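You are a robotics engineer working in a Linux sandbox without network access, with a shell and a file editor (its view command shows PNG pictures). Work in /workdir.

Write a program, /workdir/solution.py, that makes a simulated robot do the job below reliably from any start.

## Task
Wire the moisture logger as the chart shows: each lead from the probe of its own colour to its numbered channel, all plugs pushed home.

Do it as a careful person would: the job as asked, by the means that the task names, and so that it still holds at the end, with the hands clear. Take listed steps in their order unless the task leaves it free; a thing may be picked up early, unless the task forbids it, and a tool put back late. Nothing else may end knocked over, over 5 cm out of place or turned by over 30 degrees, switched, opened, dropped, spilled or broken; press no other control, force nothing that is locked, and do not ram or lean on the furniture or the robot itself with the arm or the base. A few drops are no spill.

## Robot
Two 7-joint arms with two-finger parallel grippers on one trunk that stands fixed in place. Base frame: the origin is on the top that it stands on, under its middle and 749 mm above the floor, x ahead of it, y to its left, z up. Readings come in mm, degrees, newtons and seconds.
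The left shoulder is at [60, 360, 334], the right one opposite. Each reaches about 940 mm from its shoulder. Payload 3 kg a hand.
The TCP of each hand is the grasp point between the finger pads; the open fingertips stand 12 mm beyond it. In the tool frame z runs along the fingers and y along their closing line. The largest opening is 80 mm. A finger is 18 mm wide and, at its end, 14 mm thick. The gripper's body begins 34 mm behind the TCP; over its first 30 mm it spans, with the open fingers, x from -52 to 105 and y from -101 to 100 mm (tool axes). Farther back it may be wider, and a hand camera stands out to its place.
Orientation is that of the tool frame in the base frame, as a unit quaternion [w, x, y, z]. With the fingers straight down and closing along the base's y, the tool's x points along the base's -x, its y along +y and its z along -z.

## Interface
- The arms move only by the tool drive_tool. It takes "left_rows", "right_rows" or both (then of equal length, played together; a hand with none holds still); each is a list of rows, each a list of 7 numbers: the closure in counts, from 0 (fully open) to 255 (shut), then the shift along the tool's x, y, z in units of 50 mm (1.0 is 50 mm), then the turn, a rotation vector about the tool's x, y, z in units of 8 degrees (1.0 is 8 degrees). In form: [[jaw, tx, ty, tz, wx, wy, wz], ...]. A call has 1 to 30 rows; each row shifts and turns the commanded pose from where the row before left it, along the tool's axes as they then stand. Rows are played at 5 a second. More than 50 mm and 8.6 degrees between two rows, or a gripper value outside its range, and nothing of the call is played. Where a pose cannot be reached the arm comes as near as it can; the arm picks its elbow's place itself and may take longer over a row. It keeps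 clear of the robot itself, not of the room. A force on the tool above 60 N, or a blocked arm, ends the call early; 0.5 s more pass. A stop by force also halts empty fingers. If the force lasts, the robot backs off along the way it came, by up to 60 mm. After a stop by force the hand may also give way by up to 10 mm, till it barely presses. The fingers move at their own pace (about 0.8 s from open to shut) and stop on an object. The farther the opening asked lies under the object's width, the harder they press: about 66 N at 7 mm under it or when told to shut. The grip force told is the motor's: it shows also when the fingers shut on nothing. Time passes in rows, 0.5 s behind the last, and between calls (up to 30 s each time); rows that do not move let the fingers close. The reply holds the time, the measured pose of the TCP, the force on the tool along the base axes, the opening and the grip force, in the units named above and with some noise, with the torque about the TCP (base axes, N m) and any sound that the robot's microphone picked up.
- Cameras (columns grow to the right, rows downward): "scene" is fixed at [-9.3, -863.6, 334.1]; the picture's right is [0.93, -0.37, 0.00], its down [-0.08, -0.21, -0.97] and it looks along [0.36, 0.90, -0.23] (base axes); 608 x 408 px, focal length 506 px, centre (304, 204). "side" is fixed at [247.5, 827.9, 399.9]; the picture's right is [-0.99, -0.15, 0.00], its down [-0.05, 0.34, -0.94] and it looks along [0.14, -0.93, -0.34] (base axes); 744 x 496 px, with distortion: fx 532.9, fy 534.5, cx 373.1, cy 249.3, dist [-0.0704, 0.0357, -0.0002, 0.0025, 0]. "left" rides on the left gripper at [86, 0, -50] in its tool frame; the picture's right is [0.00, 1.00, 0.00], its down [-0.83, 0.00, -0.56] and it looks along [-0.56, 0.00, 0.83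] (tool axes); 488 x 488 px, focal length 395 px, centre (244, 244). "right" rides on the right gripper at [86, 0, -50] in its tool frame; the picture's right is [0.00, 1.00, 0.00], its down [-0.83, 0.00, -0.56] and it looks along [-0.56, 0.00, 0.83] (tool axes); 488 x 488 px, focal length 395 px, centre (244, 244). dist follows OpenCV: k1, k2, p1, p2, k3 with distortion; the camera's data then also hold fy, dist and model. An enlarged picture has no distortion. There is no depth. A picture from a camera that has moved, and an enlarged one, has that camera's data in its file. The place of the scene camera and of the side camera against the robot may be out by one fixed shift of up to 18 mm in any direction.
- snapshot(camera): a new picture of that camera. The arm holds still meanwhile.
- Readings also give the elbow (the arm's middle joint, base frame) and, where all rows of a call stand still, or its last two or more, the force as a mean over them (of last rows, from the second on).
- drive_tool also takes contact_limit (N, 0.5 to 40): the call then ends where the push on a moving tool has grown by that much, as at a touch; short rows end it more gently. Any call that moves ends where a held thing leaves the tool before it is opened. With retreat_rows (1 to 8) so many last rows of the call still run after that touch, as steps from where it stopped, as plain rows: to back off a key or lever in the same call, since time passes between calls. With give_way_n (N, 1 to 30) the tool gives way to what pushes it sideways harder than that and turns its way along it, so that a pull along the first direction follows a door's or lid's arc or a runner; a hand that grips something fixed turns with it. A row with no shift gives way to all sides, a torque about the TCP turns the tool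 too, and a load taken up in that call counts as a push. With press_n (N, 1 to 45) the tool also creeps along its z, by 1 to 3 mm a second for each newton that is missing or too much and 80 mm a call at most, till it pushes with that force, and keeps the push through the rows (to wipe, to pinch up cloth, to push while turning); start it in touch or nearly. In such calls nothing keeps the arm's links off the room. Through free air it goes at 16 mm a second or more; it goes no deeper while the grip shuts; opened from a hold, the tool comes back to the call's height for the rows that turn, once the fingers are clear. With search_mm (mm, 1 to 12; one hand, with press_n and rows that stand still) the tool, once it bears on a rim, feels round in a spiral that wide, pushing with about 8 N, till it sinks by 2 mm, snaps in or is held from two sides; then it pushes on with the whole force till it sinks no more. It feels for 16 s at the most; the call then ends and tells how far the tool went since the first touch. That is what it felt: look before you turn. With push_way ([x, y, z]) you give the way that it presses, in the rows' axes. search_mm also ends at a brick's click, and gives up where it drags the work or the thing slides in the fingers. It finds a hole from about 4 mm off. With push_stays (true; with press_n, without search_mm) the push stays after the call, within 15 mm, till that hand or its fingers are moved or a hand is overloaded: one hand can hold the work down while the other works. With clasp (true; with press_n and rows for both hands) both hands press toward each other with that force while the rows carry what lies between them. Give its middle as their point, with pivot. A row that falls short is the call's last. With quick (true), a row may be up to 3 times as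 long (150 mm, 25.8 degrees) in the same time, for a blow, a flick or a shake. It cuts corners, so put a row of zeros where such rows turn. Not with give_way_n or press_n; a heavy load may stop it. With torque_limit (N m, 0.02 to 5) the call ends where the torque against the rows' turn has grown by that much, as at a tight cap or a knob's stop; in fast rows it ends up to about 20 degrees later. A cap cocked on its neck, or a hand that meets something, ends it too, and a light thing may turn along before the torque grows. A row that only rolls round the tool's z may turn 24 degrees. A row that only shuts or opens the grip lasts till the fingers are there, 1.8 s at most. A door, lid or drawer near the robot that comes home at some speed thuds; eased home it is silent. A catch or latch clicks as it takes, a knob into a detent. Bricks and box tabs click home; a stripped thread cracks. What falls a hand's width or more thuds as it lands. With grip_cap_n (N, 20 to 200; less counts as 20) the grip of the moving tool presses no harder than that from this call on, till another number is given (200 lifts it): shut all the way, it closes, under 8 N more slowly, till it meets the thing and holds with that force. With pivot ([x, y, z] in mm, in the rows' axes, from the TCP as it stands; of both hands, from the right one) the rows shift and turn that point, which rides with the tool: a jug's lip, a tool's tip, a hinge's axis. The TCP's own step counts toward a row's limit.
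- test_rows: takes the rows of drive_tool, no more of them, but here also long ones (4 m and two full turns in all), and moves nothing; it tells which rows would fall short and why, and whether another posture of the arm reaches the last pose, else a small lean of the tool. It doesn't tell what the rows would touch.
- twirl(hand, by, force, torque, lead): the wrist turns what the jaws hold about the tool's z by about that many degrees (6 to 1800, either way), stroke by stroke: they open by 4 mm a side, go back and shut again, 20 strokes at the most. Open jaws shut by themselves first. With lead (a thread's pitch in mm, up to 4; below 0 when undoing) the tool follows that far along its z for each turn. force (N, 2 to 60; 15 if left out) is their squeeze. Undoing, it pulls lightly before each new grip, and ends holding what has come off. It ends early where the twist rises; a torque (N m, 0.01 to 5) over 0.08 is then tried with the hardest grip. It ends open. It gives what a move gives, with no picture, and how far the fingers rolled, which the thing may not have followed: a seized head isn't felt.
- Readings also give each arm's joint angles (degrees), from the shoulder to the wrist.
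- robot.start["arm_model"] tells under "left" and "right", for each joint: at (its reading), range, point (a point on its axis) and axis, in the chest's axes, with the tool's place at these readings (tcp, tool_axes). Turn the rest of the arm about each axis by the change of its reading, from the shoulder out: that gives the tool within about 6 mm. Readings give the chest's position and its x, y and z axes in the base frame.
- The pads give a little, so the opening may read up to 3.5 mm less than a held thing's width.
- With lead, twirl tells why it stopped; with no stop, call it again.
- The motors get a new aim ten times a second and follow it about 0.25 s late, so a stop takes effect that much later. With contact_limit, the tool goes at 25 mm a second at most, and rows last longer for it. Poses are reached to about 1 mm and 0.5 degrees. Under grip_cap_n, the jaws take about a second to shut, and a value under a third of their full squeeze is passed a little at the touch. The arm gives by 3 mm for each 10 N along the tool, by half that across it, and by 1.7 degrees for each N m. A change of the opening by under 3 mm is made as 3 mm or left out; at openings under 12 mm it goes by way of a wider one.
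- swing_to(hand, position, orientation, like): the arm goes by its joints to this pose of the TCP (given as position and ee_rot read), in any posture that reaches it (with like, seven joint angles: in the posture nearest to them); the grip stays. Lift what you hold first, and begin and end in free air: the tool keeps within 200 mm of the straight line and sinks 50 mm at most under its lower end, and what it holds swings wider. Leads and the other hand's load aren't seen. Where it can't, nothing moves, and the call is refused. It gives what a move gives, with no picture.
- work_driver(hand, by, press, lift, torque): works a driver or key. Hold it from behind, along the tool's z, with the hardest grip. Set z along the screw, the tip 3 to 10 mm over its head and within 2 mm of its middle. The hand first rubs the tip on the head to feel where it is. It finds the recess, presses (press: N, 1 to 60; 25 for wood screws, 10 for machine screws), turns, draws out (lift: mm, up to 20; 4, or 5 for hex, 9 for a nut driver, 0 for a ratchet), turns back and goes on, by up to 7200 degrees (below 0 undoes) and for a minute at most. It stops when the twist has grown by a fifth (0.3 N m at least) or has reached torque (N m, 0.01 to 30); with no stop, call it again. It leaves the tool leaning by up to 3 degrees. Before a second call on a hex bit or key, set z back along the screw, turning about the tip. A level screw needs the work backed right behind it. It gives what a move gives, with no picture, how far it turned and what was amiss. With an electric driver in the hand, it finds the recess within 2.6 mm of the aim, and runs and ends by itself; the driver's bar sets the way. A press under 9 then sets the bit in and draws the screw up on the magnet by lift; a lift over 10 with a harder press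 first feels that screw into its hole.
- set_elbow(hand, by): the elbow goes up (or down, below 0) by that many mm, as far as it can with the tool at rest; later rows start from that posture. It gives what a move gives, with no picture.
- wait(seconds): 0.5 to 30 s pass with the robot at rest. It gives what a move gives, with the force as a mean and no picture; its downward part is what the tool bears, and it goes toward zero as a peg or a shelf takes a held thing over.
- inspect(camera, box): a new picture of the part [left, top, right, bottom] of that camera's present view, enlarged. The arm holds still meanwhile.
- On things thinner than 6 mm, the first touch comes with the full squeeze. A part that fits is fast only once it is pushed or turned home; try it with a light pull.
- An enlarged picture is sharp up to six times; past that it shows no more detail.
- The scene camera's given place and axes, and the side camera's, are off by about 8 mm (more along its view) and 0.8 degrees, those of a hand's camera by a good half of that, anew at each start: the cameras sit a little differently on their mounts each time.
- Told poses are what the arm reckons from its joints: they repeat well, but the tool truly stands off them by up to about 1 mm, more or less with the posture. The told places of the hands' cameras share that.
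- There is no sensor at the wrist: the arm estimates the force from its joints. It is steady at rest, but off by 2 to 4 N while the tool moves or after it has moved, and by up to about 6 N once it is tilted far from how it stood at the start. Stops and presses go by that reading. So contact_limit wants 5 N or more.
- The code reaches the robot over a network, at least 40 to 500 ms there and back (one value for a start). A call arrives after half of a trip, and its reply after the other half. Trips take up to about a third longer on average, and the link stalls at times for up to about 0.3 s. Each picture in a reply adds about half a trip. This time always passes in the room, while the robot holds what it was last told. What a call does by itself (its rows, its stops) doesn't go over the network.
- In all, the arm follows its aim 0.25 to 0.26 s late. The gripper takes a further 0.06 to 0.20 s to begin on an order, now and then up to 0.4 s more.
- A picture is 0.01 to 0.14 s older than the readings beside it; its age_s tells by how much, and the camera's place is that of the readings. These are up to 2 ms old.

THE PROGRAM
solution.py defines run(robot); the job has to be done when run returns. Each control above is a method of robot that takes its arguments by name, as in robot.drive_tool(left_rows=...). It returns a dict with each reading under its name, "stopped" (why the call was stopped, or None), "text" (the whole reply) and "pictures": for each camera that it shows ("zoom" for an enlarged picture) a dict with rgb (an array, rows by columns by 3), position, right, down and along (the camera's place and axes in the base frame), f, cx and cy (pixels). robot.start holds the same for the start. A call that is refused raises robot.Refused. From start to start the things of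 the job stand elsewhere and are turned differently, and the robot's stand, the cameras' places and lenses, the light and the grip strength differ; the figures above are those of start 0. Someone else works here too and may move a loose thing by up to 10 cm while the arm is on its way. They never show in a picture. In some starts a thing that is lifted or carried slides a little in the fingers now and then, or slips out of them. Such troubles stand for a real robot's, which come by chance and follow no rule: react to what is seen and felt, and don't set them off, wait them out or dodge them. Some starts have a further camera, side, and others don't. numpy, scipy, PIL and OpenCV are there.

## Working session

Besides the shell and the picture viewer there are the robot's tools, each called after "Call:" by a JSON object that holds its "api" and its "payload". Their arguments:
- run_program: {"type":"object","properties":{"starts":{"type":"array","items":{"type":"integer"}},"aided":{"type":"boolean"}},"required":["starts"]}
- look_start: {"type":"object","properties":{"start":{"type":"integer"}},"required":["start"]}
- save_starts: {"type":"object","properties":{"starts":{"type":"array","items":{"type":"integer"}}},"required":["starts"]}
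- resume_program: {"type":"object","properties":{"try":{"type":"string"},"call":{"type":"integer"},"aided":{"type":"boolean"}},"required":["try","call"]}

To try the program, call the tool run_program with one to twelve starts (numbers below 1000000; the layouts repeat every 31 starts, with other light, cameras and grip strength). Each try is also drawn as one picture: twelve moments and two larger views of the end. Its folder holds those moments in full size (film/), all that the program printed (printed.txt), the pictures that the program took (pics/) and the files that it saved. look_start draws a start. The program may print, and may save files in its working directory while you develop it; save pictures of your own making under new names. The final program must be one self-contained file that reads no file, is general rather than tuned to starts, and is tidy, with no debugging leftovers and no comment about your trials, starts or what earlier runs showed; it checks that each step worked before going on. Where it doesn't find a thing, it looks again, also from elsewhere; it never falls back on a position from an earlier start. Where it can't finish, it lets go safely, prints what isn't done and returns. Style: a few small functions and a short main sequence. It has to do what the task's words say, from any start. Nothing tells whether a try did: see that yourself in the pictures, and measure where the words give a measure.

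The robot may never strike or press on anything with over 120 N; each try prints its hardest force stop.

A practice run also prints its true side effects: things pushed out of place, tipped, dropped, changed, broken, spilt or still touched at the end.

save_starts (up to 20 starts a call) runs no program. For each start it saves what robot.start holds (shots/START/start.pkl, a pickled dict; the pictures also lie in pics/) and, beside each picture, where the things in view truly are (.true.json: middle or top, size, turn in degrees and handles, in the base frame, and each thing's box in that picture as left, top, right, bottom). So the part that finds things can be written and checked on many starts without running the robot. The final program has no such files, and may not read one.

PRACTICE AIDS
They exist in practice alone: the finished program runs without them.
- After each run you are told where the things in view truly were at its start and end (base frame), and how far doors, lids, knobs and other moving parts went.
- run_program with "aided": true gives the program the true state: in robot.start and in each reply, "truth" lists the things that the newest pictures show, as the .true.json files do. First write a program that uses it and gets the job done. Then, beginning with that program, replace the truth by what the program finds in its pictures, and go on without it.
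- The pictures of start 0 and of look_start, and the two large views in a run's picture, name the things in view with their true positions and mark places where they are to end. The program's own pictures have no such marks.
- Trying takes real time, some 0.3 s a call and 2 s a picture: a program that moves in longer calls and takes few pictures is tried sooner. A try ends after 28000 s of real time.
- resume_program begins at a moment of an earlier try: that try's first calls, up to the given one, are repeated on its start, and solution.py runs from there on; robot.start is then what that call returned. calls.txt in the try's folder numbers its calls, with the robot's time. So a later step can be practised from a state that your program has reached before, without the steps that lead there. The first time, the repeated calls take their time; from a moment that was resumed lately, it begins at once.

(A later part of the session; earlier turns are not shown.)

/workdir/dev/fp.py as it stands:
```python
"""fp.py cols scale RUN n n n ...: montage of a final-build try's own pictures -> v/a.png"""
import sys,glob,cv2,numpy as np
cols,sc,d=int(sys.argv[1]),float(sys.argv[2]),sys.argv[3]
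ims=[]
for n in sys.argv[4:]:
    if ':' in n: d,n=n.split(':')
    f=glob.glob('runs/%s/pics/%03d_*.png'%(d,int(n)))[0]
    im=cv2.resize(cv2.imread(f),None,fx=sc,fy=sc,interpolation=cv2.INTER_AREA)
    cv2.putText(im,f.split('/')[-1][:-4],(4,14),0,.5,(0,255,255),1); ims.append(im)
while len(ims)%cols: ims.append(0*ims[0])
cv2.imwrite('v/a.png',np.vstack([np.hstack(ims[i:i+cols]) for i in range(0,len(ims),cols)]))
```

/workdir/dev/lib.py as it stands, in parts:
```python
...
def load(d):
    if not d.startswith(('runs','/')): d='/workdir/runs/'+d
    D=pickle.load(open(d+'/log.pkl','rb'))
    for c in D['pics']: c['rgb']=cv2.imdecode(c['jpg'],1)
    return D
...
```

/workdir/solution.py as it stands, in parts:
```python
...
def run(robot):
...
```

```bash
cd /workdir; cat runs/051_*/printed.txt | head; cat > dev/fe.py <<'EOF'
"""fe.py RUNPREFIX: last film frames -> v/a.png (first six), v/b.png (rest)"""
import sys,glob,cv2,numpy as np
ims=[]
for d in sorted(glob.glob('runs/%s_*'%sys.argv[1])):
    im=cv2.imread(sorted(glob.glob(d+'/film/11_*'))[0]); s=im.shape
    im=cv2.resize(im,(640,430),interpolation=cv2.INTER_AREA); im=(255*(im/255.)**0.75).astype(np.uint8)
    cv2.putText(im,d[-4:],(4,18),0,.7,(0,255,255),2); ims.append(im)
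while len(ims)%6: ims.append(0*ims[0])
for n,k in zip('ab',range(0,len(ims),6)):
    cv2.imwrite('v/%s.png'%n,np.vstack([np.hstack(ims[i:i+3]) for i in (k,k+3)]))
EOF
python3 dev/fe.py 051
```

```text
(no output)
```

View /workdir/v/a.png

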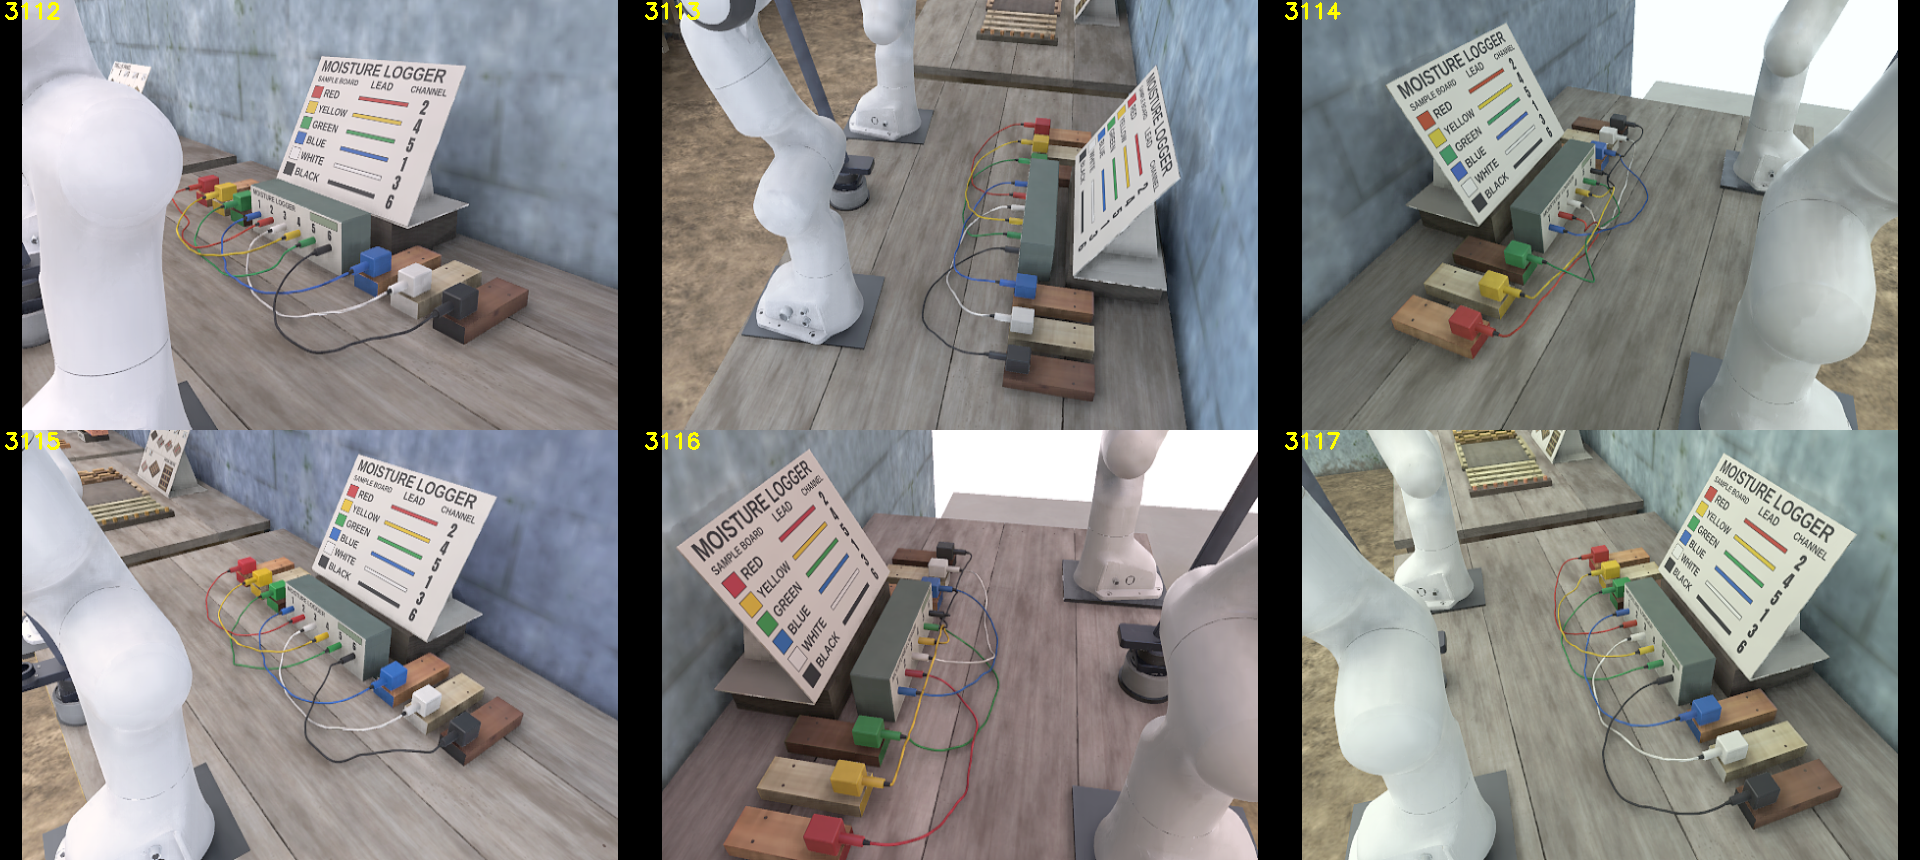

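View /workdir/v/b.png

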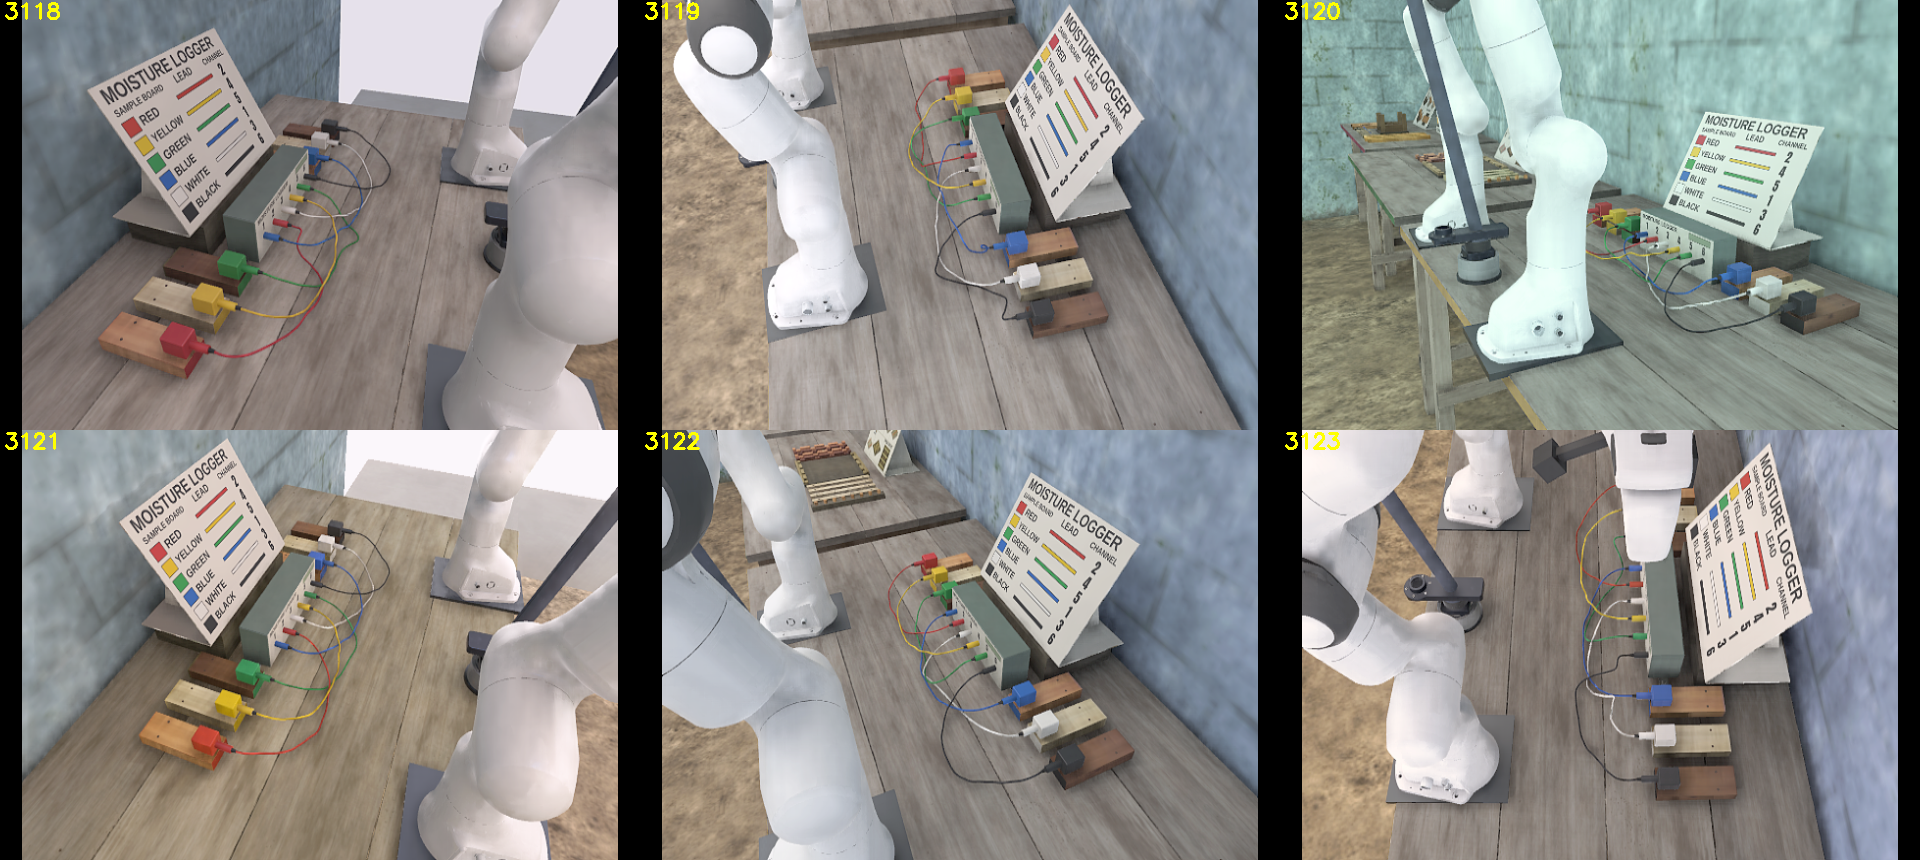

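```bash
cd /workdir && python3 - <<'EOF'
import glob,json,os,numpy as np,subprocess
out=[]
for f in sorted(glob.glob('runs/051_start3123/pics/*.json'),key=lambda p:int(os.path.basename(p).split('_')[0])):
    c=json.load(open(f)); ok=True
    for p in ([449,386,43],[451,296,43]):
        v=np.array(p)-c['position']; z=v@c['along']; u=v@c['right']/z*c['f']+244; w=v@c['down']/z*c['f']+244
        ok&=z>0 and 20<u<468 and 20<w<330
    if ok: out.append(os.path.basename(f).split('_')[0])
print(out[-6:], os.path.basename(f)); subprocess.run(['python3','dev/fp.py','2','1','051_start3123',out[-3],out[-1]])
EOF
cmp solution.py dev/final_051.py && echo same
```

```text
['1336', '1339', '1591', '1593', '1734', '1736'] 1805_left.json
same
```

View /workdir/v/a.png

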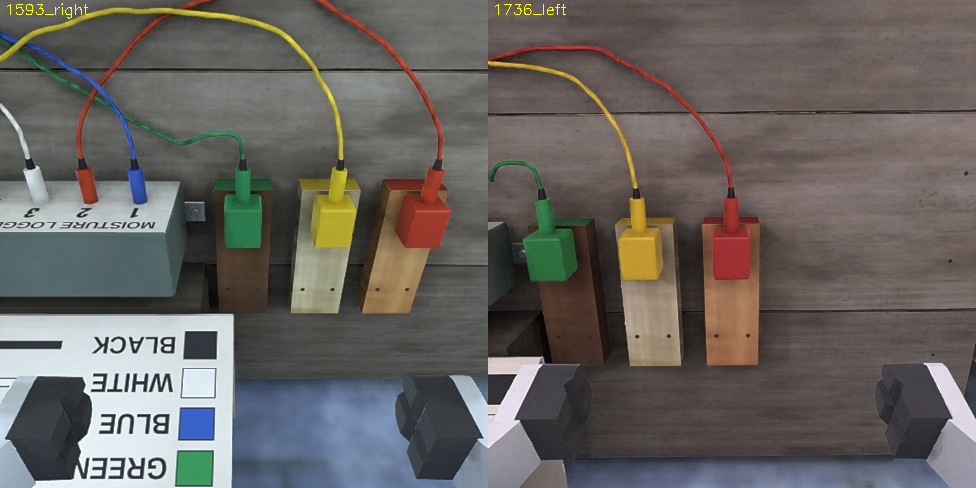

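Call:
{"api": "run_program", "payload": {"starts": [165,3124,3125,3126,3127,3128,3129,3130,3131,3132,3136,3141]}}

```text
start 165: the program ran to its end; ended at 2972 s after 1406 calls; force stops 0; side effects: none; picture: runs/052_start165/film.png
truly, at the start (base frame, mm): red lead middle [418.0, 213.0, -1.0]; red plug middle [573.0, 419.0, 3.0], turned -6.0 degrees; red plug middle [221.0, 33.0, 3.0], turned 138.0 degrees; yellow lead middle [339.0, 317.0, 0.0]; yellow plug middle [486.0, 524.0, 3.0], turned 133.0 degrees; yellow plug middle [171.0, 132.0, 3.0], turned -67.0 degrees; green lead middle [321.0, -12.0, -1.0]; green plug middle [530.0, 153.0, 3.0], turned -48.0 degrees; green plug middle [138.0, -199.0, 3.0], turned 117.0 degrees; blue lead middle [304.0, 157.0, -1.0]; blue plug middle [471.0, 362.0, 3.0], turned 152.0 degrees; blue plug middle [142.0, -51.0, 3.0], turned -32.0 degrees; white lead middle [400.0, 78.0, 0.0]; white plug middle [570.0, 276.0, 3.0], turned -35.0 degrees; white plug middle [173.0, -52.0, 3.0], turned 114.0 degrees; black lead middle [220.0, 115.0, -2.0]
truly, at the end (base frame, mm): red lead middle [530.0, 309.0, 18.0]; red plug middle [726.0, 344.0, 44.0], turned -146.0 degrees; red plug middle [498.0, 108.0, 44.0], turned -135.0 degrees; yellow lead middle [460.0, 200.0, 33.0]; yellow plug middle [663.0, 279.0, 44.0], turned 51.0 degrees; yellow plug middle [432.0, 39.0, 44.0], turned 50.0 degrees; green lead middle [411.0, 194.0, 19.0]; green plug middle [601.0, 214.0, 44.0], turned 46.0 degrees; green plug middle [398.0, 4.0, 44.0], turned 46.0 degrees; blue lead middle [330.0, 99.0, 23.0]; blue plug middle [531.0, 142.0, 44.0], turned -134.0 degrees; blue plug middle [296.0, -102.0, 44.0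], turned -134.0 degrees; white lead middle [306.0, 38.0, 35.0]; white plug middle [465.0, 73.0, 44.0], turned -134.0 degrees; white plug middle [233.0, -167.0, 44.0], turned -134.0 degrees; black lead middle [198.0, -61.0, 40.0]

start 3124: the program ran to its end; ended at 3161 s after 1394 calls; force stops 0; side effects: none; picture: runs/052_start3124/film.png
truly, at the start (base frame, mm): red lead middle [356.0, -45.0, 1.0]; red plug middle [312.0, 220.0, 5.0], turned -171.0 degrees; red plug middle [403.0, -309.0, 5.0], turned 10.0 degrees; yellow lead middle [248.0, -64.0, 2.0]; yellow plug middle [181.0, 194.0, 5.0], turned -167.0 degrees; yellow plug middle [322.0, -312.0, 5.0], turned 3.0 degrees; green lead middle [490.0, -35.0, 1.0]; green plug middle [432.0, 219.0, 5.0], turned -154.0 degrees; green plug middle [455.0, -292.0, 5.0], turned -26.0 degrees; blue lead middle [299.0, 95.0, 1.0]; blue plug middle [258.0, 354.0, 5.0], turned -145.0 degrees; blue plug middle [353.0, -164.0, 5.0], turned 18.0 degrees; white lead middle [399.0, 208.0, 1.0]; white plug middle [414.0, 469.0, 5.0], turned -16.0 degrees; white plug middle [425.0, -56.0, 5.0], turned 178.0 degrees; black lead middle [245.0, -25.0, 2.0]
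truly, at the end (base frame, mm): red lead middle [354.0, 298.0, 21.0]; red plug middle [451.0, 469.0, 47.0], turned 98.0 degrees; red plug middle [488.0, 143.0, 46.0], turned 96.0 degrees; yellow lead middle [420.0, 163.0, 44.0]; yellow plug middle [461.0, 379.0, 46.0], turned -81.0 degrees; yellow plug middle [500.0, 48.0, 46.0], turned 98.0 degrees; green lead middle [369.0, 124.0, 14.0]; green plug middle [471.0, 290.0, 46.0], turned 94.0 degrees; green plug middle [505.0, 0.0, 46.0], turned 97.0 degrees; blue lead middle [393.0, 14.0, 21.0]; blue plug middle [483.0, 191.0, 46.0], turned 94.0 degrees; blue plug middle [522.0, -147.0, 46.0], turned -90.0 degrees; white lead middle [406.0, -69.0, 20.0]; white plug middle [494.0, 96.0, 46.0], turned -83.0 degrees; white plug middle [533.0, -236.0, 46.0], turned -84.0 degrees; black lead middle [465.0, -139.0, 42.0]

start 3125: the program ran to its end; ended at 3249 s after 1412 calls; force stops 0; side effects: none; picture: runs/052_start3125/film.png
truly, at the start (base frame, mm): red lead middle [337.0, -140.0, -2.0]; red plug middle [322.0, 126.0, 2.0], turned 0.0 degrees; red plug middle [369.0, -405.0, 2.0], turned -175.0 degrees; yellow lead middle [154.0, 10.0, -2.0]; yellow plug middle [181.0, 263.0, 2.0], turned 151.0 degrees; yellow plug middle [128.0, -237.0, 2.0], turned -45.0 degrees; green lead middle [388.0, 50.0, -2.0]; green plug middle [442.0, 301.0, 2.0], turned 152.0 degrees; green plug middle [428.0, -207.0, 2.0], turned 1.0 degrees; blue lead middle [249.0, -38.0, -2.0]; blue plug middle [218.0, 200.0, 2.0], turned 140.0 degrees; blue plug middle [272.0, -282.0, 2.0], turned -28.0 degrees; white lead middle [341.0, 0.0, -2.0]; white plug middle [362.0, 267.0, 2.0], turned 177.0 degrees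; white plug middle [332.0, -267.0, 2.0], turned 2.0 degrees; black lead middle [266.0, 48.0, -3.0]
truly, at the end (base frame, mm): red lead middle [393.0, 146.0, 31.0]; red plug middle [470.0, 351.0, 43.0], turned 85.0 degrees; red plug middle [459.0, 24.0, 43.0], turned -92.0 degrees; yellow lead middle [349.0, 97.0, 17.0]; yellow plug middle [467.0, 261.0, 43.0], turned 86.0 degrees; yellow plug middle [456.0, -72.0, 43.0], turned 92.0 degrees; green lead middle [344.0, 42.0, 10.0]; green plug middle [464.0, 171.0, 43.0], turned 87.0 degrees; green plug middle [455.0, -120.0, 43.0], turned 89.0 degrees; blue lead middle [360.0, -97.0, 27.0]; blue plug middle [461.0, 72.0, 43.0], turned 88.0 degrees; blue plug middle [450.0, -268.0, 43.0], turned -92.0 degrees; white lead middle [383.0, -147.0, 32.0]; white plug middle [458.0, -24.0, 43.0], turned -92.0 degrees; white plug middle [447.0, -358.0, 43.0], turned 88.0 degrees; black lead middle [340.0, -311.0, 24.0]

start 3126: the program ran to its end; ended at 2876 s after 1373 calls; force stops 0; side effects: none; picture: runs/052_start3126/film.png
truly, at the start (base frame, mm): red lead middle [316.0, -14.0, -4.0]; red plug middle [335.0, 233.0, 1.0], turned -15.0 degrees; red plug middle [326.0, -263.0, 1.0], turned 164.0 degrees; yellow lead middle [158.0, 82.0, -4.0]; yellow plug middle [242.0, 306.0, 1.0], turned 126.0 degrees; yellow plug middle [178.0, -180.0, 1.0], turned -2.0 degrees; green lead middle [355.0, -41.0, -2.0]; green plug middle [441.0, 147.0, 1.0], turned 110.0 degrees; green plug middle [415.0, -293.0, 1.0], turned 11.0 degrees; blue lead middle [288.0, -36.0, -2.0]; blue plug middle [278.0, 230.0, 1.0], turned -170.0 degrees; blue plug middle [269.0, -302.0, 1.0], turned -6.0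 degrees; white lead middle [380.0, -27.0, -4.0]; white plug middle [353.0, 236.0, 1.0], turned 4.0 degrees; white plug middle [381.0, -294.0, 1.0], turned -179.0 degrees; black lead middle [260.0, 80.0, -4.0]
truly, at the end (base frame, mm): red lead middle [356.0, 228.0, 14.0]; red plug middle [468.0, 382.0, 42.0], turned -90.0 degrees; red plug middle [472.0, 54.0, 42.0], turned -91.0 degrees; yellow lead middle [356.0, 125.0, 17.0]; yellow plug middle [469.0, 292.0, 42.0], turned -70.0 degrees; yellow plug middle [473.0, -42.0, 42.0], turned -88.0 degrees; green lead middle [353.0, 49.0, 10.0]; green plug middle [470.0, 202.0, 42.0], turned 89.0 degrees; green plug middle [474.0, -90.0, 42.0], turned 91.0 degrees; blue lead middle [367.0, -78.0, 13.0]; blue plug middle [471.0, 102.0, 42.0], turned 90.0 degrees; blue plug middle [475.0, -238.0, 42.0], turned 89.0 degrees; white lead middle [368.0, -172.0, 16.0]; white plug middle [473.0, 6.0, 42.0], turned 91.0 degrees; white plug middle [476.0, -328.0, 42.0], turned 92.0 degrees; black lead middle [360.0, -259.0, 9.0]

start 3127: the program ran to its end; ended at 3557 s after 1709 calls; force stops 0; side effects: none; picture: runs/052_start3127/film.png
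truly, at the start (base frame, mm): red lead middle [284.0, -86.0, -3.0]; red plug middle [267.0, 165.0, 1.0], turned -2.0 degrees; red plug middle [291.0, -346.0, 1.0], turned -162.0 degrees; yellow lead middle [211.0, -173.0, -2.0]; yellow plug middle [109.0, 66.0, 1.0], turned 36.0 degrees; yellow plug middle [231.0, -436.0, 1.0], turned -176.0 degrees; green lead middle [396.0, -95.0, -4.0]; green plug middle [386.0, 151.0, 1.0], turned -148.0 degrees; green plug middle [386.0, -336.0, 1.0], turned 35.0 degrees; blue lead middle [270.0, -38.0, -3.0]; blue plug middle [272.0, 214.0, 1.0], turned -146.0 degrees; blue plug middle [264.0, -297.0, 1.0], turned 16.0 degrees; white lead middle [355.0, -108.0, -2.0]; white plug middle [320.0, 152.0, 1.0], turned 8.0 degrees; white plug middle [319.0, -369.0, 1.0], turned 166.0 degrees; black lead middle [207.0, -8.0, -3.0]
truly, at the end (base frame, mm): red lead middle [314.0, 156.0, 16.0]; red plug middle [423.0, 330.0, 42.0], turned -88.0 degrees; red plug middle [432.0, 2.0, 42.0], turned -89.0 degrees; yellow lead middle [314.0, 69.0, 19.0]; yellow plug middle [435.0, -94.0, 42.0], turned 90.0 degrees; yellow plug middle [426.0, 240.0, 42.0], turned 91.0 degrees; green lead middle [311.0, 4.0, 11.0]; green plug middle [428.0, 150.0, 42.0], turned 90.0 degrees; green plug middle [436.0, -142.0, 42.0], turned -91.0 degrees; blue lead middle [324.0, -121.0, 18.0]; blue plug middle [431.0, 50.0, 42.0], turned 91.0 degrees; blue plug middle [440.0, -289.0, 42.0], turned 91.0 degrees; white lead middle [329.0, -214.0, 16.0]; white plug middle [433.0, -46.0, 42.0], turned 92.0 degrees; white plug middle [442.0, -380.0, 42.0], turned 91.0 degrees; black lead middle [315.0, -335.0, 15.0]

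start 3128: the program ran to its end; ended at 2921 s after 1418 calls; force stops 0; side effects: none; picture: runs/052_start3128/film.png
truly, at the start (base frame, mm): red lead middle [307.0, -82.0, -3.0]; red plug middle [341.0, 176.0, -1.0], turned -8.0 degrees; red plug middle [334.0, -343.0, -1.0], turned -178.0 degrees; yellow lead middle [240.0, 43.0, -5.0]; yellow plug middle [223.0, 283.0, -1.0], turned -139.0 degrees; yellow plug middle [190.0, -212.0, -1.0], turned 1.0 degrees; green lead middle [447.0, -94.0, -5.0]; green plug middle [447.0, 149.0, -1.0], turned -147.0 degrees; green plug middle [468.0, -331.0, -1.0], turned 32.0 degrees; blue lead middle [301.0, -87.0, -5.0]; blue plug middle [311.0, 181.0, -1.0], turned 177.0 degrees; blue plug middle [292.0, -355.0, -1.0], turned -2.0 degrees; white lead middle [375.0, -137.0, -5.0]; white plug middle [387.0, 124.0, -1.0], turned -21.0 degrees; white plug middle [425.0, -394.0, -1.0], turned -153.0 degrees; black lead middle [230.0, 72.0, -3.0]
truly, at the end (base frame, mm): red lead middle [380.0, 150.0, 13.0]; red plug middle [502.0, 308.0, 40.0], turned -92.0 degrees; red plug middle [491.0, -20.0, 40.0], turned -92.0 degrees; yellow lead middle [378.0, 56.0, 16.0]; yellow plug middle [499.0, 218.0, 40.0], turned 86.0 degrees; yellow plug middle [488.0, -115.0, 41.0], turned -92.0 degrees; green lead middle [370.0, -20.0, 12.0]; green plug middle [496.0, 128.0, 40.0], turned -92.0 degrees; green plug middle [486.0, -163.0, 40.0], turned -92.0 degrees; blue lead middle [374.0, -139.0, 15.0]; blue plug middle [493.0, 28.0, 41.0], turned 88.0 degrees; blue plug middle [481.0, -311.0, 40.0], turned 89.0 degrees; white lead middle [385.0, -216.0, 17.0]; white plug middle [490.0, -68.0, 41.0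], turned -93.0 degrees; white plug middle [478.0, -401.0, 41.0], turned 88.0 degrees; black lead middle [358.0, -352.0, 14.0]

start 3129: the program ran to its end; ended at 2467 s after 1273 calls; force stops 0; side effects: none; picture: runs/052_start3129/film.png
truly, at the start (base frame, mm): red lead middle [331.0, 14.0, 0.0]; red plug middle [281.0, 230.0, 4.0], turned -47.0 degrees; red plug middle [324.0, -204.0, 4.0], turned 137.0 degrees; yellow lead middle [208.0, 3.0, 1.0]; yellow plug middle [233.0, -257.0, 4.0], turned -10.0 degrees; green lead middle [427.0, -156.0, 1.0]; green plug middle [373.0, 104.0, 4.0], turned -161.0 degrees; green plug middle [455.0, -420.0, 4.0], turned 11.0 degrees; blue lead middle [278.0, -195.0, 0.0]; blue plug middle [240.0, 70.0, 4.0], turned -172.0 degrees; blue plug middle [318.0, -460.0, 4.0], turned 9.0 degrees; white lead middle [415.0, 4.0, 0.0]; white plug middle [386.0, 270.0, 4.0], turned 7.0 degrees; white plug middle [443.0, -263.0, 4.0], turned -174.0 degrees; black lead middle [194.0, -113.0, 0.0]; black plug middle [214.0, 150.0, 4.0], turned 178.0 degrees
truly, at the end (base frame, mm): red lead middle [328.0, 134.0, 17.0]; red plug middle [425.0, 317.0, 45.0], turned -83.0 degrees; red plug middle [463.0, -9.0, 45.0], turned -84.0 degrees; yellow lead middle [340.0, 48.0, 21.0]; yellow plug middle [435.0, 227.0, 45.0], turned -82.0 degrees; yellow plug middle [474.0, -104.0, 45.0], turned -84.0 degrees; green lead middle [345.0, -32.0, 16.0]; green plug middle [446.0, 138.0, 45.0], turned -83.0 degrees; green plug middle [480.0, -152.0, 45.0], turned 109.0 degrees; blue lead middle [364.0, -144.0, 22.0]; blue plug middle [458.0, 38.0, 45.0], turned -74.0 degrees; blue plug middle [497.0, -299.0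, 45.0], turned -86.0 degrees; white lead middle [374.0, -236.0, 18.0]; white plug middle [469.0, -57.0, 45.0], turned -83.0 degrees; white plug middle [508.0, -389.0, 45.0], turned -83.0 degrees; black lead middle [375.0, -354.0, 18.0]

start 3130: the program ran to its end; ended at 2988 s after 1271 calls; force stops 0; side effects: none; picture: runs/052_start3130/film.png
truly, at the start (base frame, mm): red lead middle [383.0, -87.0, -2.0]; red plug middle [354.0, 172.0, 2.0], turned -3.0 degrees; red plug middle [370.0, -337.0, 2.0], turned 152.0 degrees; yellow lead middle [221.0, -206.0, -2.0]; yellow plug middle [133.0, 24.0, 2.0], turned -134.0 degrees; yellow plug middle [285.0, -441.0, 2.0], turned 47.0 degrees; green lead middle [438.0, -142.0, -2.0]; green plug middle [450.0, 120.0, 2.0], turned 172.0 degrees; green plug middle [449.0, -387.0, 2.0], turned -14.0 degrees; blue lead middle [299.0, -104.0, -2.0]; blue plug middle [317.0, 161.0, 2.0], turned 167.0 degrees; blue plug middle [327.0, -360.0, 3.0], turned -4.0 degrees; white lead middle [442.0, -57.0, 2.0]; white plug middle [421.0, 207.0, 2.0], turned 3.0 degrees; white plug middle [404.0, -319.0, 2.0], turned 170.0 degrees; black lead middle [262.0, -44.0, -2.0]
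truly, at the end (base frame, mm): red lead middle [387.0, 129.0, 16.0]; red plug middle [500.0, 290.0, 43.0], turned -86.0 degrees; red plug middle [503.0, -38.0, 43.0], turned -89.0 degrees; yellow lead middle [388.0, 32.0, 19.0]; yellow plug middle [500.0, 200.0, 44.0], turned 93.0 degrees; yellow plug middle [504.0, -134.0, 43.0], turned 91.0 degrees; green lead middle [402.0, -46.0, 13.0]; green plug middle [501.0, 110.0, 44.0], turned 91.0 degrees; green plug middle [504.0, -182.0, 43.0], turned 94.0 degrees; blue lead middle [396.0, -170.0, 17.0]; blue plug middle [502.0, 10.0, 44.0], turned 134.0 degrees; blue plug middle [506.0, -330.0, 44.0], turned 90.0 degrees; white lead middle [402.0, -241.0, 20.0]; white plug middle [503.0, -86.0, 43.0], turned -89.0 degrees; white plug middle [507.0, -419.0, 44.0], turned 90.0 degrees; black lead middle [378.0, -370.0, 17.0]

start 3131: the program ran to its end; ended at 2858 s after 1379 calls; force stops 2, the hardest at 60 N; side effects: none; picture: runs/052_start3131/film.png
truly, at the start (base frame, mm): red lead middle [428.0, -107.0, -6.0]; red plug middle [367.0, 153.0, -2.0], turned -161.0 degrees; red plug middle [438.0, -371.0, -2.0], turned -10.0 degrees; yellow lead middle [198.0, -22.0, -6.0]; yellow plug middle [171.0, 241.0, -2.0], turned -173.0 degrees; yellow plug middle [249.0, -284.0, -2.0], turned 9.0 degrees; green lead middle [435.0, 75.0, -6.0]; green plug middle [368.0, 327.0, -2.0], turned -150.0 degrees; green plug middle [498.0, -183.0, -2.0], turned 18.0 degrees; blue lead middle [318.0, -96.0, -6.0]; blue plug middle [281.0, 169.0, -2.0], turned -172.0 degrees; blue plug middle [357.0, -361.0, -2.0], turned 9.0 degrees; white lead middle [351.0, -73.0, -4.0]; white plug middle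 [322.0, 175.0, -2.0], turned -24.0 degrees; white plug middle [429.0, -321.0, -2.0], turned -178.0 degrees; black lead middle [247.0, 12.0, -6.0]
truly, at the end (base frame, mm): red lead middle [337.0, 245.0, 13.0]; red plug middle [432.0, 418.0, 39.0], turned 97.0 degrees; red plug middle [472.0, 92.0, 39.0], turned 98.0 degrees; yellow lead middle [349.0, 152.0, 15.0]; yellow plug middle [443.0, 328.0, 39.0], turned 95.0 degrees; yellow plug middle [483.0, -3.0, 39.0], turned -81.0 degrees; green lead middle [354.0, 89.0, 10.0]; green plug middle [454.0, 239.0, 39.0], turned 97.0 degrees; green plug middle [489.0, -51.0, 39.0], turned 97.0 degrees; blue lead middle [374.0, -44.0, 15.0]; blue plug middle [466.0, 140.0, 39.0], turned -81.0 degrees; blue plug middle [507.0, -198.0, 39.0], turned -84.0 degrees; white lead middle [384.0, -138.0, 13.0]; white plug middle [477.0, 44.0, 39.0], turned -83.0 degrees; white plug middle [518.0, -287.0, 39.0], turned -82.0 degrees; black lead middle [384.0, -249.0, 13.0]

start 3132: the program ran to its end; ended at 3014 s after 1517 calls; force stops 1, the hardest at 60 N; side effects: none; picture: runs/052_start3132/film.png
truly, at the start (base frame, mm): red lead middle [336.0, 162.0, -2.0]; red plug middle [535.0, 326.0, 3.0], turned -55.0 degrees; red plug middle [143.0, -7.0, 3.0], turned 115.0 degrees; yellow lead middle [224.0, 254.0, -2.0]; yellow plug middle [369.0, 448.0, 3.0], turned 167.0 degrees; yellow plug middle [2.0, 146.0, 3.0], turned -42.0 degrees; green lead middle [354.0, 32.0, 0.0]; green plug middle [530.0, 178.0, 3.0], turned -107.0 degrees; green plug middle [147.0, -92.0, 3.0], turned -88.0 degrees; blue lead middle [394.0, 261.0, -1.0]; blue plug middle [606.0, 424.0, 3.0], turned -51.0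 degrees; blue plug middle [171.0, 112.0, 3.0], turned 121.0 degrees; white lead middle [429.0, 147.0, -2.0]; white plug middle [632.0, 282.0, 3.0], turned -92.0 degrees; white plug middle [222.0, -13.0, 3.0], turned 117.0 degrees; black lead middle [261.0, 155.0, -2.0]
truly, at the end (base frame, mm): red lead middle [527.0, 237.0, 29.0]; red plug middle [733.0, 318.0, 44.0], turned -136.0 degrees; red plug middle [494.0, 93.0, 44.0], turned -137.0 degrees; yellow lead middle [465.0, 182.0, 35.0]; yellow plug middle [667.0, 256.0, 44.0], turned -136.0 degrees; yellow plug middle [425.0, 27.0, 44.0], turned -136.0 degrees; green lead middle [405.0, 176.0, 13.0]; green plug middle [602.0, 195.0, 44.0], turned 42.0 degrees; green plug middle [390.0, -6.0, 44.0], turned -138.0 degrees; blue lead middle [339.0, 70.0, 22.0]; blue plug middle [529.0, 126.0, 44.0], turned -137.0 degrees; blue plug middle [282.0, -108.0, 44.0], turned 43.0 degrees; white lead middle [309.0, 29.0, 33.0]; white plug middle [460.0, 60.0, 44.0], turned -137.0 degrees; white plug middle [217.0, -170.0, 44.0], turned -137.0 degrees; black lead middle [162.0, -47.0, 18.0]

start 3136: the program ran to its end; ended at 4022 s after 1610 calls; force stops 0; side effects: none; picture: runs/052_start3136/film.png
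truly, at the start (base frame, mm): red lead middle [447.0, -112.0, 1.0]; red plug middle [461.0, 156.0, 5.0], turned 0.0 degrees; red plug middle [445.0, -379.0, 5.0], turned -177.0 degrees; yellow lead middle [193.0, 96.0, 1.0]; yellow plug middle [246.0, 339.0, 5.0], turned -156.0 degrees; yellow plug middle [139.0, -151.0, 5.0], turned 14.0 degrees; green lead middle [419.0, 5.0, 1.0]; green plug middle [473.0, 262.0, 5.0], turned 152.0 degrees; green plug middle [409.0, -262.0, 5.0], turned -4.0 degrees; blue lead middle [297.0, -5.0, 1.0]; blue plug middle [345.0, 240.0, 5.0], turned 141.0 degrees; blue plug middle [253.0, -256.0, 5.0], turned -33.0 degrees; white lead middle [347.0, -103.0, 1.0]; white plug middle [325.0, 157.0, 5.0], turned 18.0 degrees; white plug middle [340.0, -364.0, 5.0], turned -158.0 degrees; black lead middle [266.0, 124.0, 2.0]
truly, at the end (base frame, mm): red lead middle [371.0, 202.0, 19.0]; red plug middle [495.0, 362.0, 47.0], turned -94.0 degrees; red plug middle [476.0, 35.0, 46.0], turned -94.0 degrees; yellow lead middle [365.0, 115.0, 29.0]; yellow plug middle [490.0, 272.0, 46.0], turned 86.0 degrees; yellow plug middle [471.0, -61.0, 47.0], turned -89.0 degrees; green lead middle [352.0, 30.0, 24.0]; green plug middle [485.0, 183.0, 46.0], turned 85.0 degrees; green plug middle [468.0, -109.0, 47.0], turned -94.0 degrees; blue lead middle [418.0, -63.0, 32.0]; blue plug middle [479.0, 83.0, 47.0], turned -93.0 degrees; blue plug middle [460.0, -257.0, 46.0], turned 87.0 degrees; white lead middle [348.0, -169.0, 22.0]; white plug middle [474.0, -13.0, 46.0], turned -93.0 degrees; white plug middle [455.0, -346.0, 46.0], turned -94.0 degrees; black lead middle [337.0, -289.0, 21.0]

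start 3141: the program ran to its end; ended at 3255 s after 1506 calls; force stops 0; side effects: none; picture: runs/052_start3141/film.png
truly, at the start (base frame, mm): red lead middle [419.0, 212.0, -2.0]; red plug middle [568.0, 418.0, 3.0], turned -1.0 degrees; red plug middle [221.0, 33.0, 3.0], turned 138.0 degrees; yellow lead middle [339.0, 316.0, 1.0]; yellow plug middle [483.0, 516.0, 3.0], turned 128.0 degrees; yellow plug middle [175.0, 150.0, 3.0], turned -89.0 degrees; green lead middle [322.0, -13.0, -1.0]; green plug middle [528.0, 155.0, 3.0], turned -40.0 degrees; green plug middle [141.0, -200.0, 3.0], turned 117.0 degrees; blue lead middle [302.0, 154.0, -2.0]; blue plug middle [462.0, 357.0, 3.0], turned 158.0 degrees; blue plug middle [140.0, -51.0, 3.0], turned 147.0 degrees; white lead middle [404.0, 78.0, 0.0]; white plug middle [570.0, 276.0, 3.0], turned -33.0 degrees; white plug middle [175.0, -47.0, 3.0], turned 115.0 degrees; black lead middle [220.0, 115.0, -2.0]
truly, at the end (base frame, mm): red lead middle [524.0, 255.0, 28.0]; red plug middle [725.0, 344.0, 44.0], turned -129.0 degrees; red plug middle [498.0, 108.0, 44.0], turned -134.0 degrees; yellow lead middle [464.0, 198.0, 28.0]; yellow plug middle [663.0, 279.0, 44.0], turned 47.0 degrees; yellow plug middle [432.0, 39.0, 44.0], turned 47.0 degrees; green lead middle [418.0, 185.0, 13.0]; green plug middle [601.0, 214.0, 44.0], turned -134.0 degrees; green plug middle [398.0, 4.0, 44.0], turned -134.0 degrees; blue lead middle [328.0, 84.0, 15.0]; blue plug middle [531.0, 142.0, 44.0], turned -134.0 degrees; blue plug middle [296.0, -103.0, 44.0], turned 86.0 degrees; white lead middle [319.0, 36.0, 26.0]; white plug middle [465.0, 73.0, 44.0], turned -136.0 degrees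; white plug middle [233.0, -167.0, 44.0], turned 46.0 degrees; black lead middle [221.0, -62.0, 20.0]
```

```bash
cd /workdir && cat runs/052_*/printed.txt; cmp solution.py dev/final_051.py && echo same; python3 dev/fe.py 052; ls -la v/a.png v/b.png; cat dev/fe.py
```

```text
same
-rw-r--r-- 1 agent agent 2281568 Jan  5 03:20 v/a.png
-rw-r--r-- 1 agent agent 2284764 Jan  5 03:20 v/b.png
"""fe.py RUNPREFIX: last film frames -> v/a.png (first six), v/b.png (rest)"""
import sys,glob,cv2,numpy as np
ims=[]
for d in sorted(glob.glob('runs/%s_*'%sys.argv[1])):
    im=cv2.imread(sorted(glob.glob(d+'/film/11_*'))[0]); s=im.shape
    im=cv2.resize(im,(640,430),interpolation=cv2.INTER_AREA); im=(255*(im/255.)**0.75).astype(np.uint8)
    cv2.putText(im,d[-4:],(4,18),0,.7,(0,255,255),2); ims.append(im)
while len(ims)%6: ims.append(0*ims[0])
for n,k in zip('ab',range(0,len(ims),6)):
    cv2.imwrite('v/%s.png'%n,np.vstack([np.hstack(ims[i:i+3]) for i in (k,k+3)]))
```

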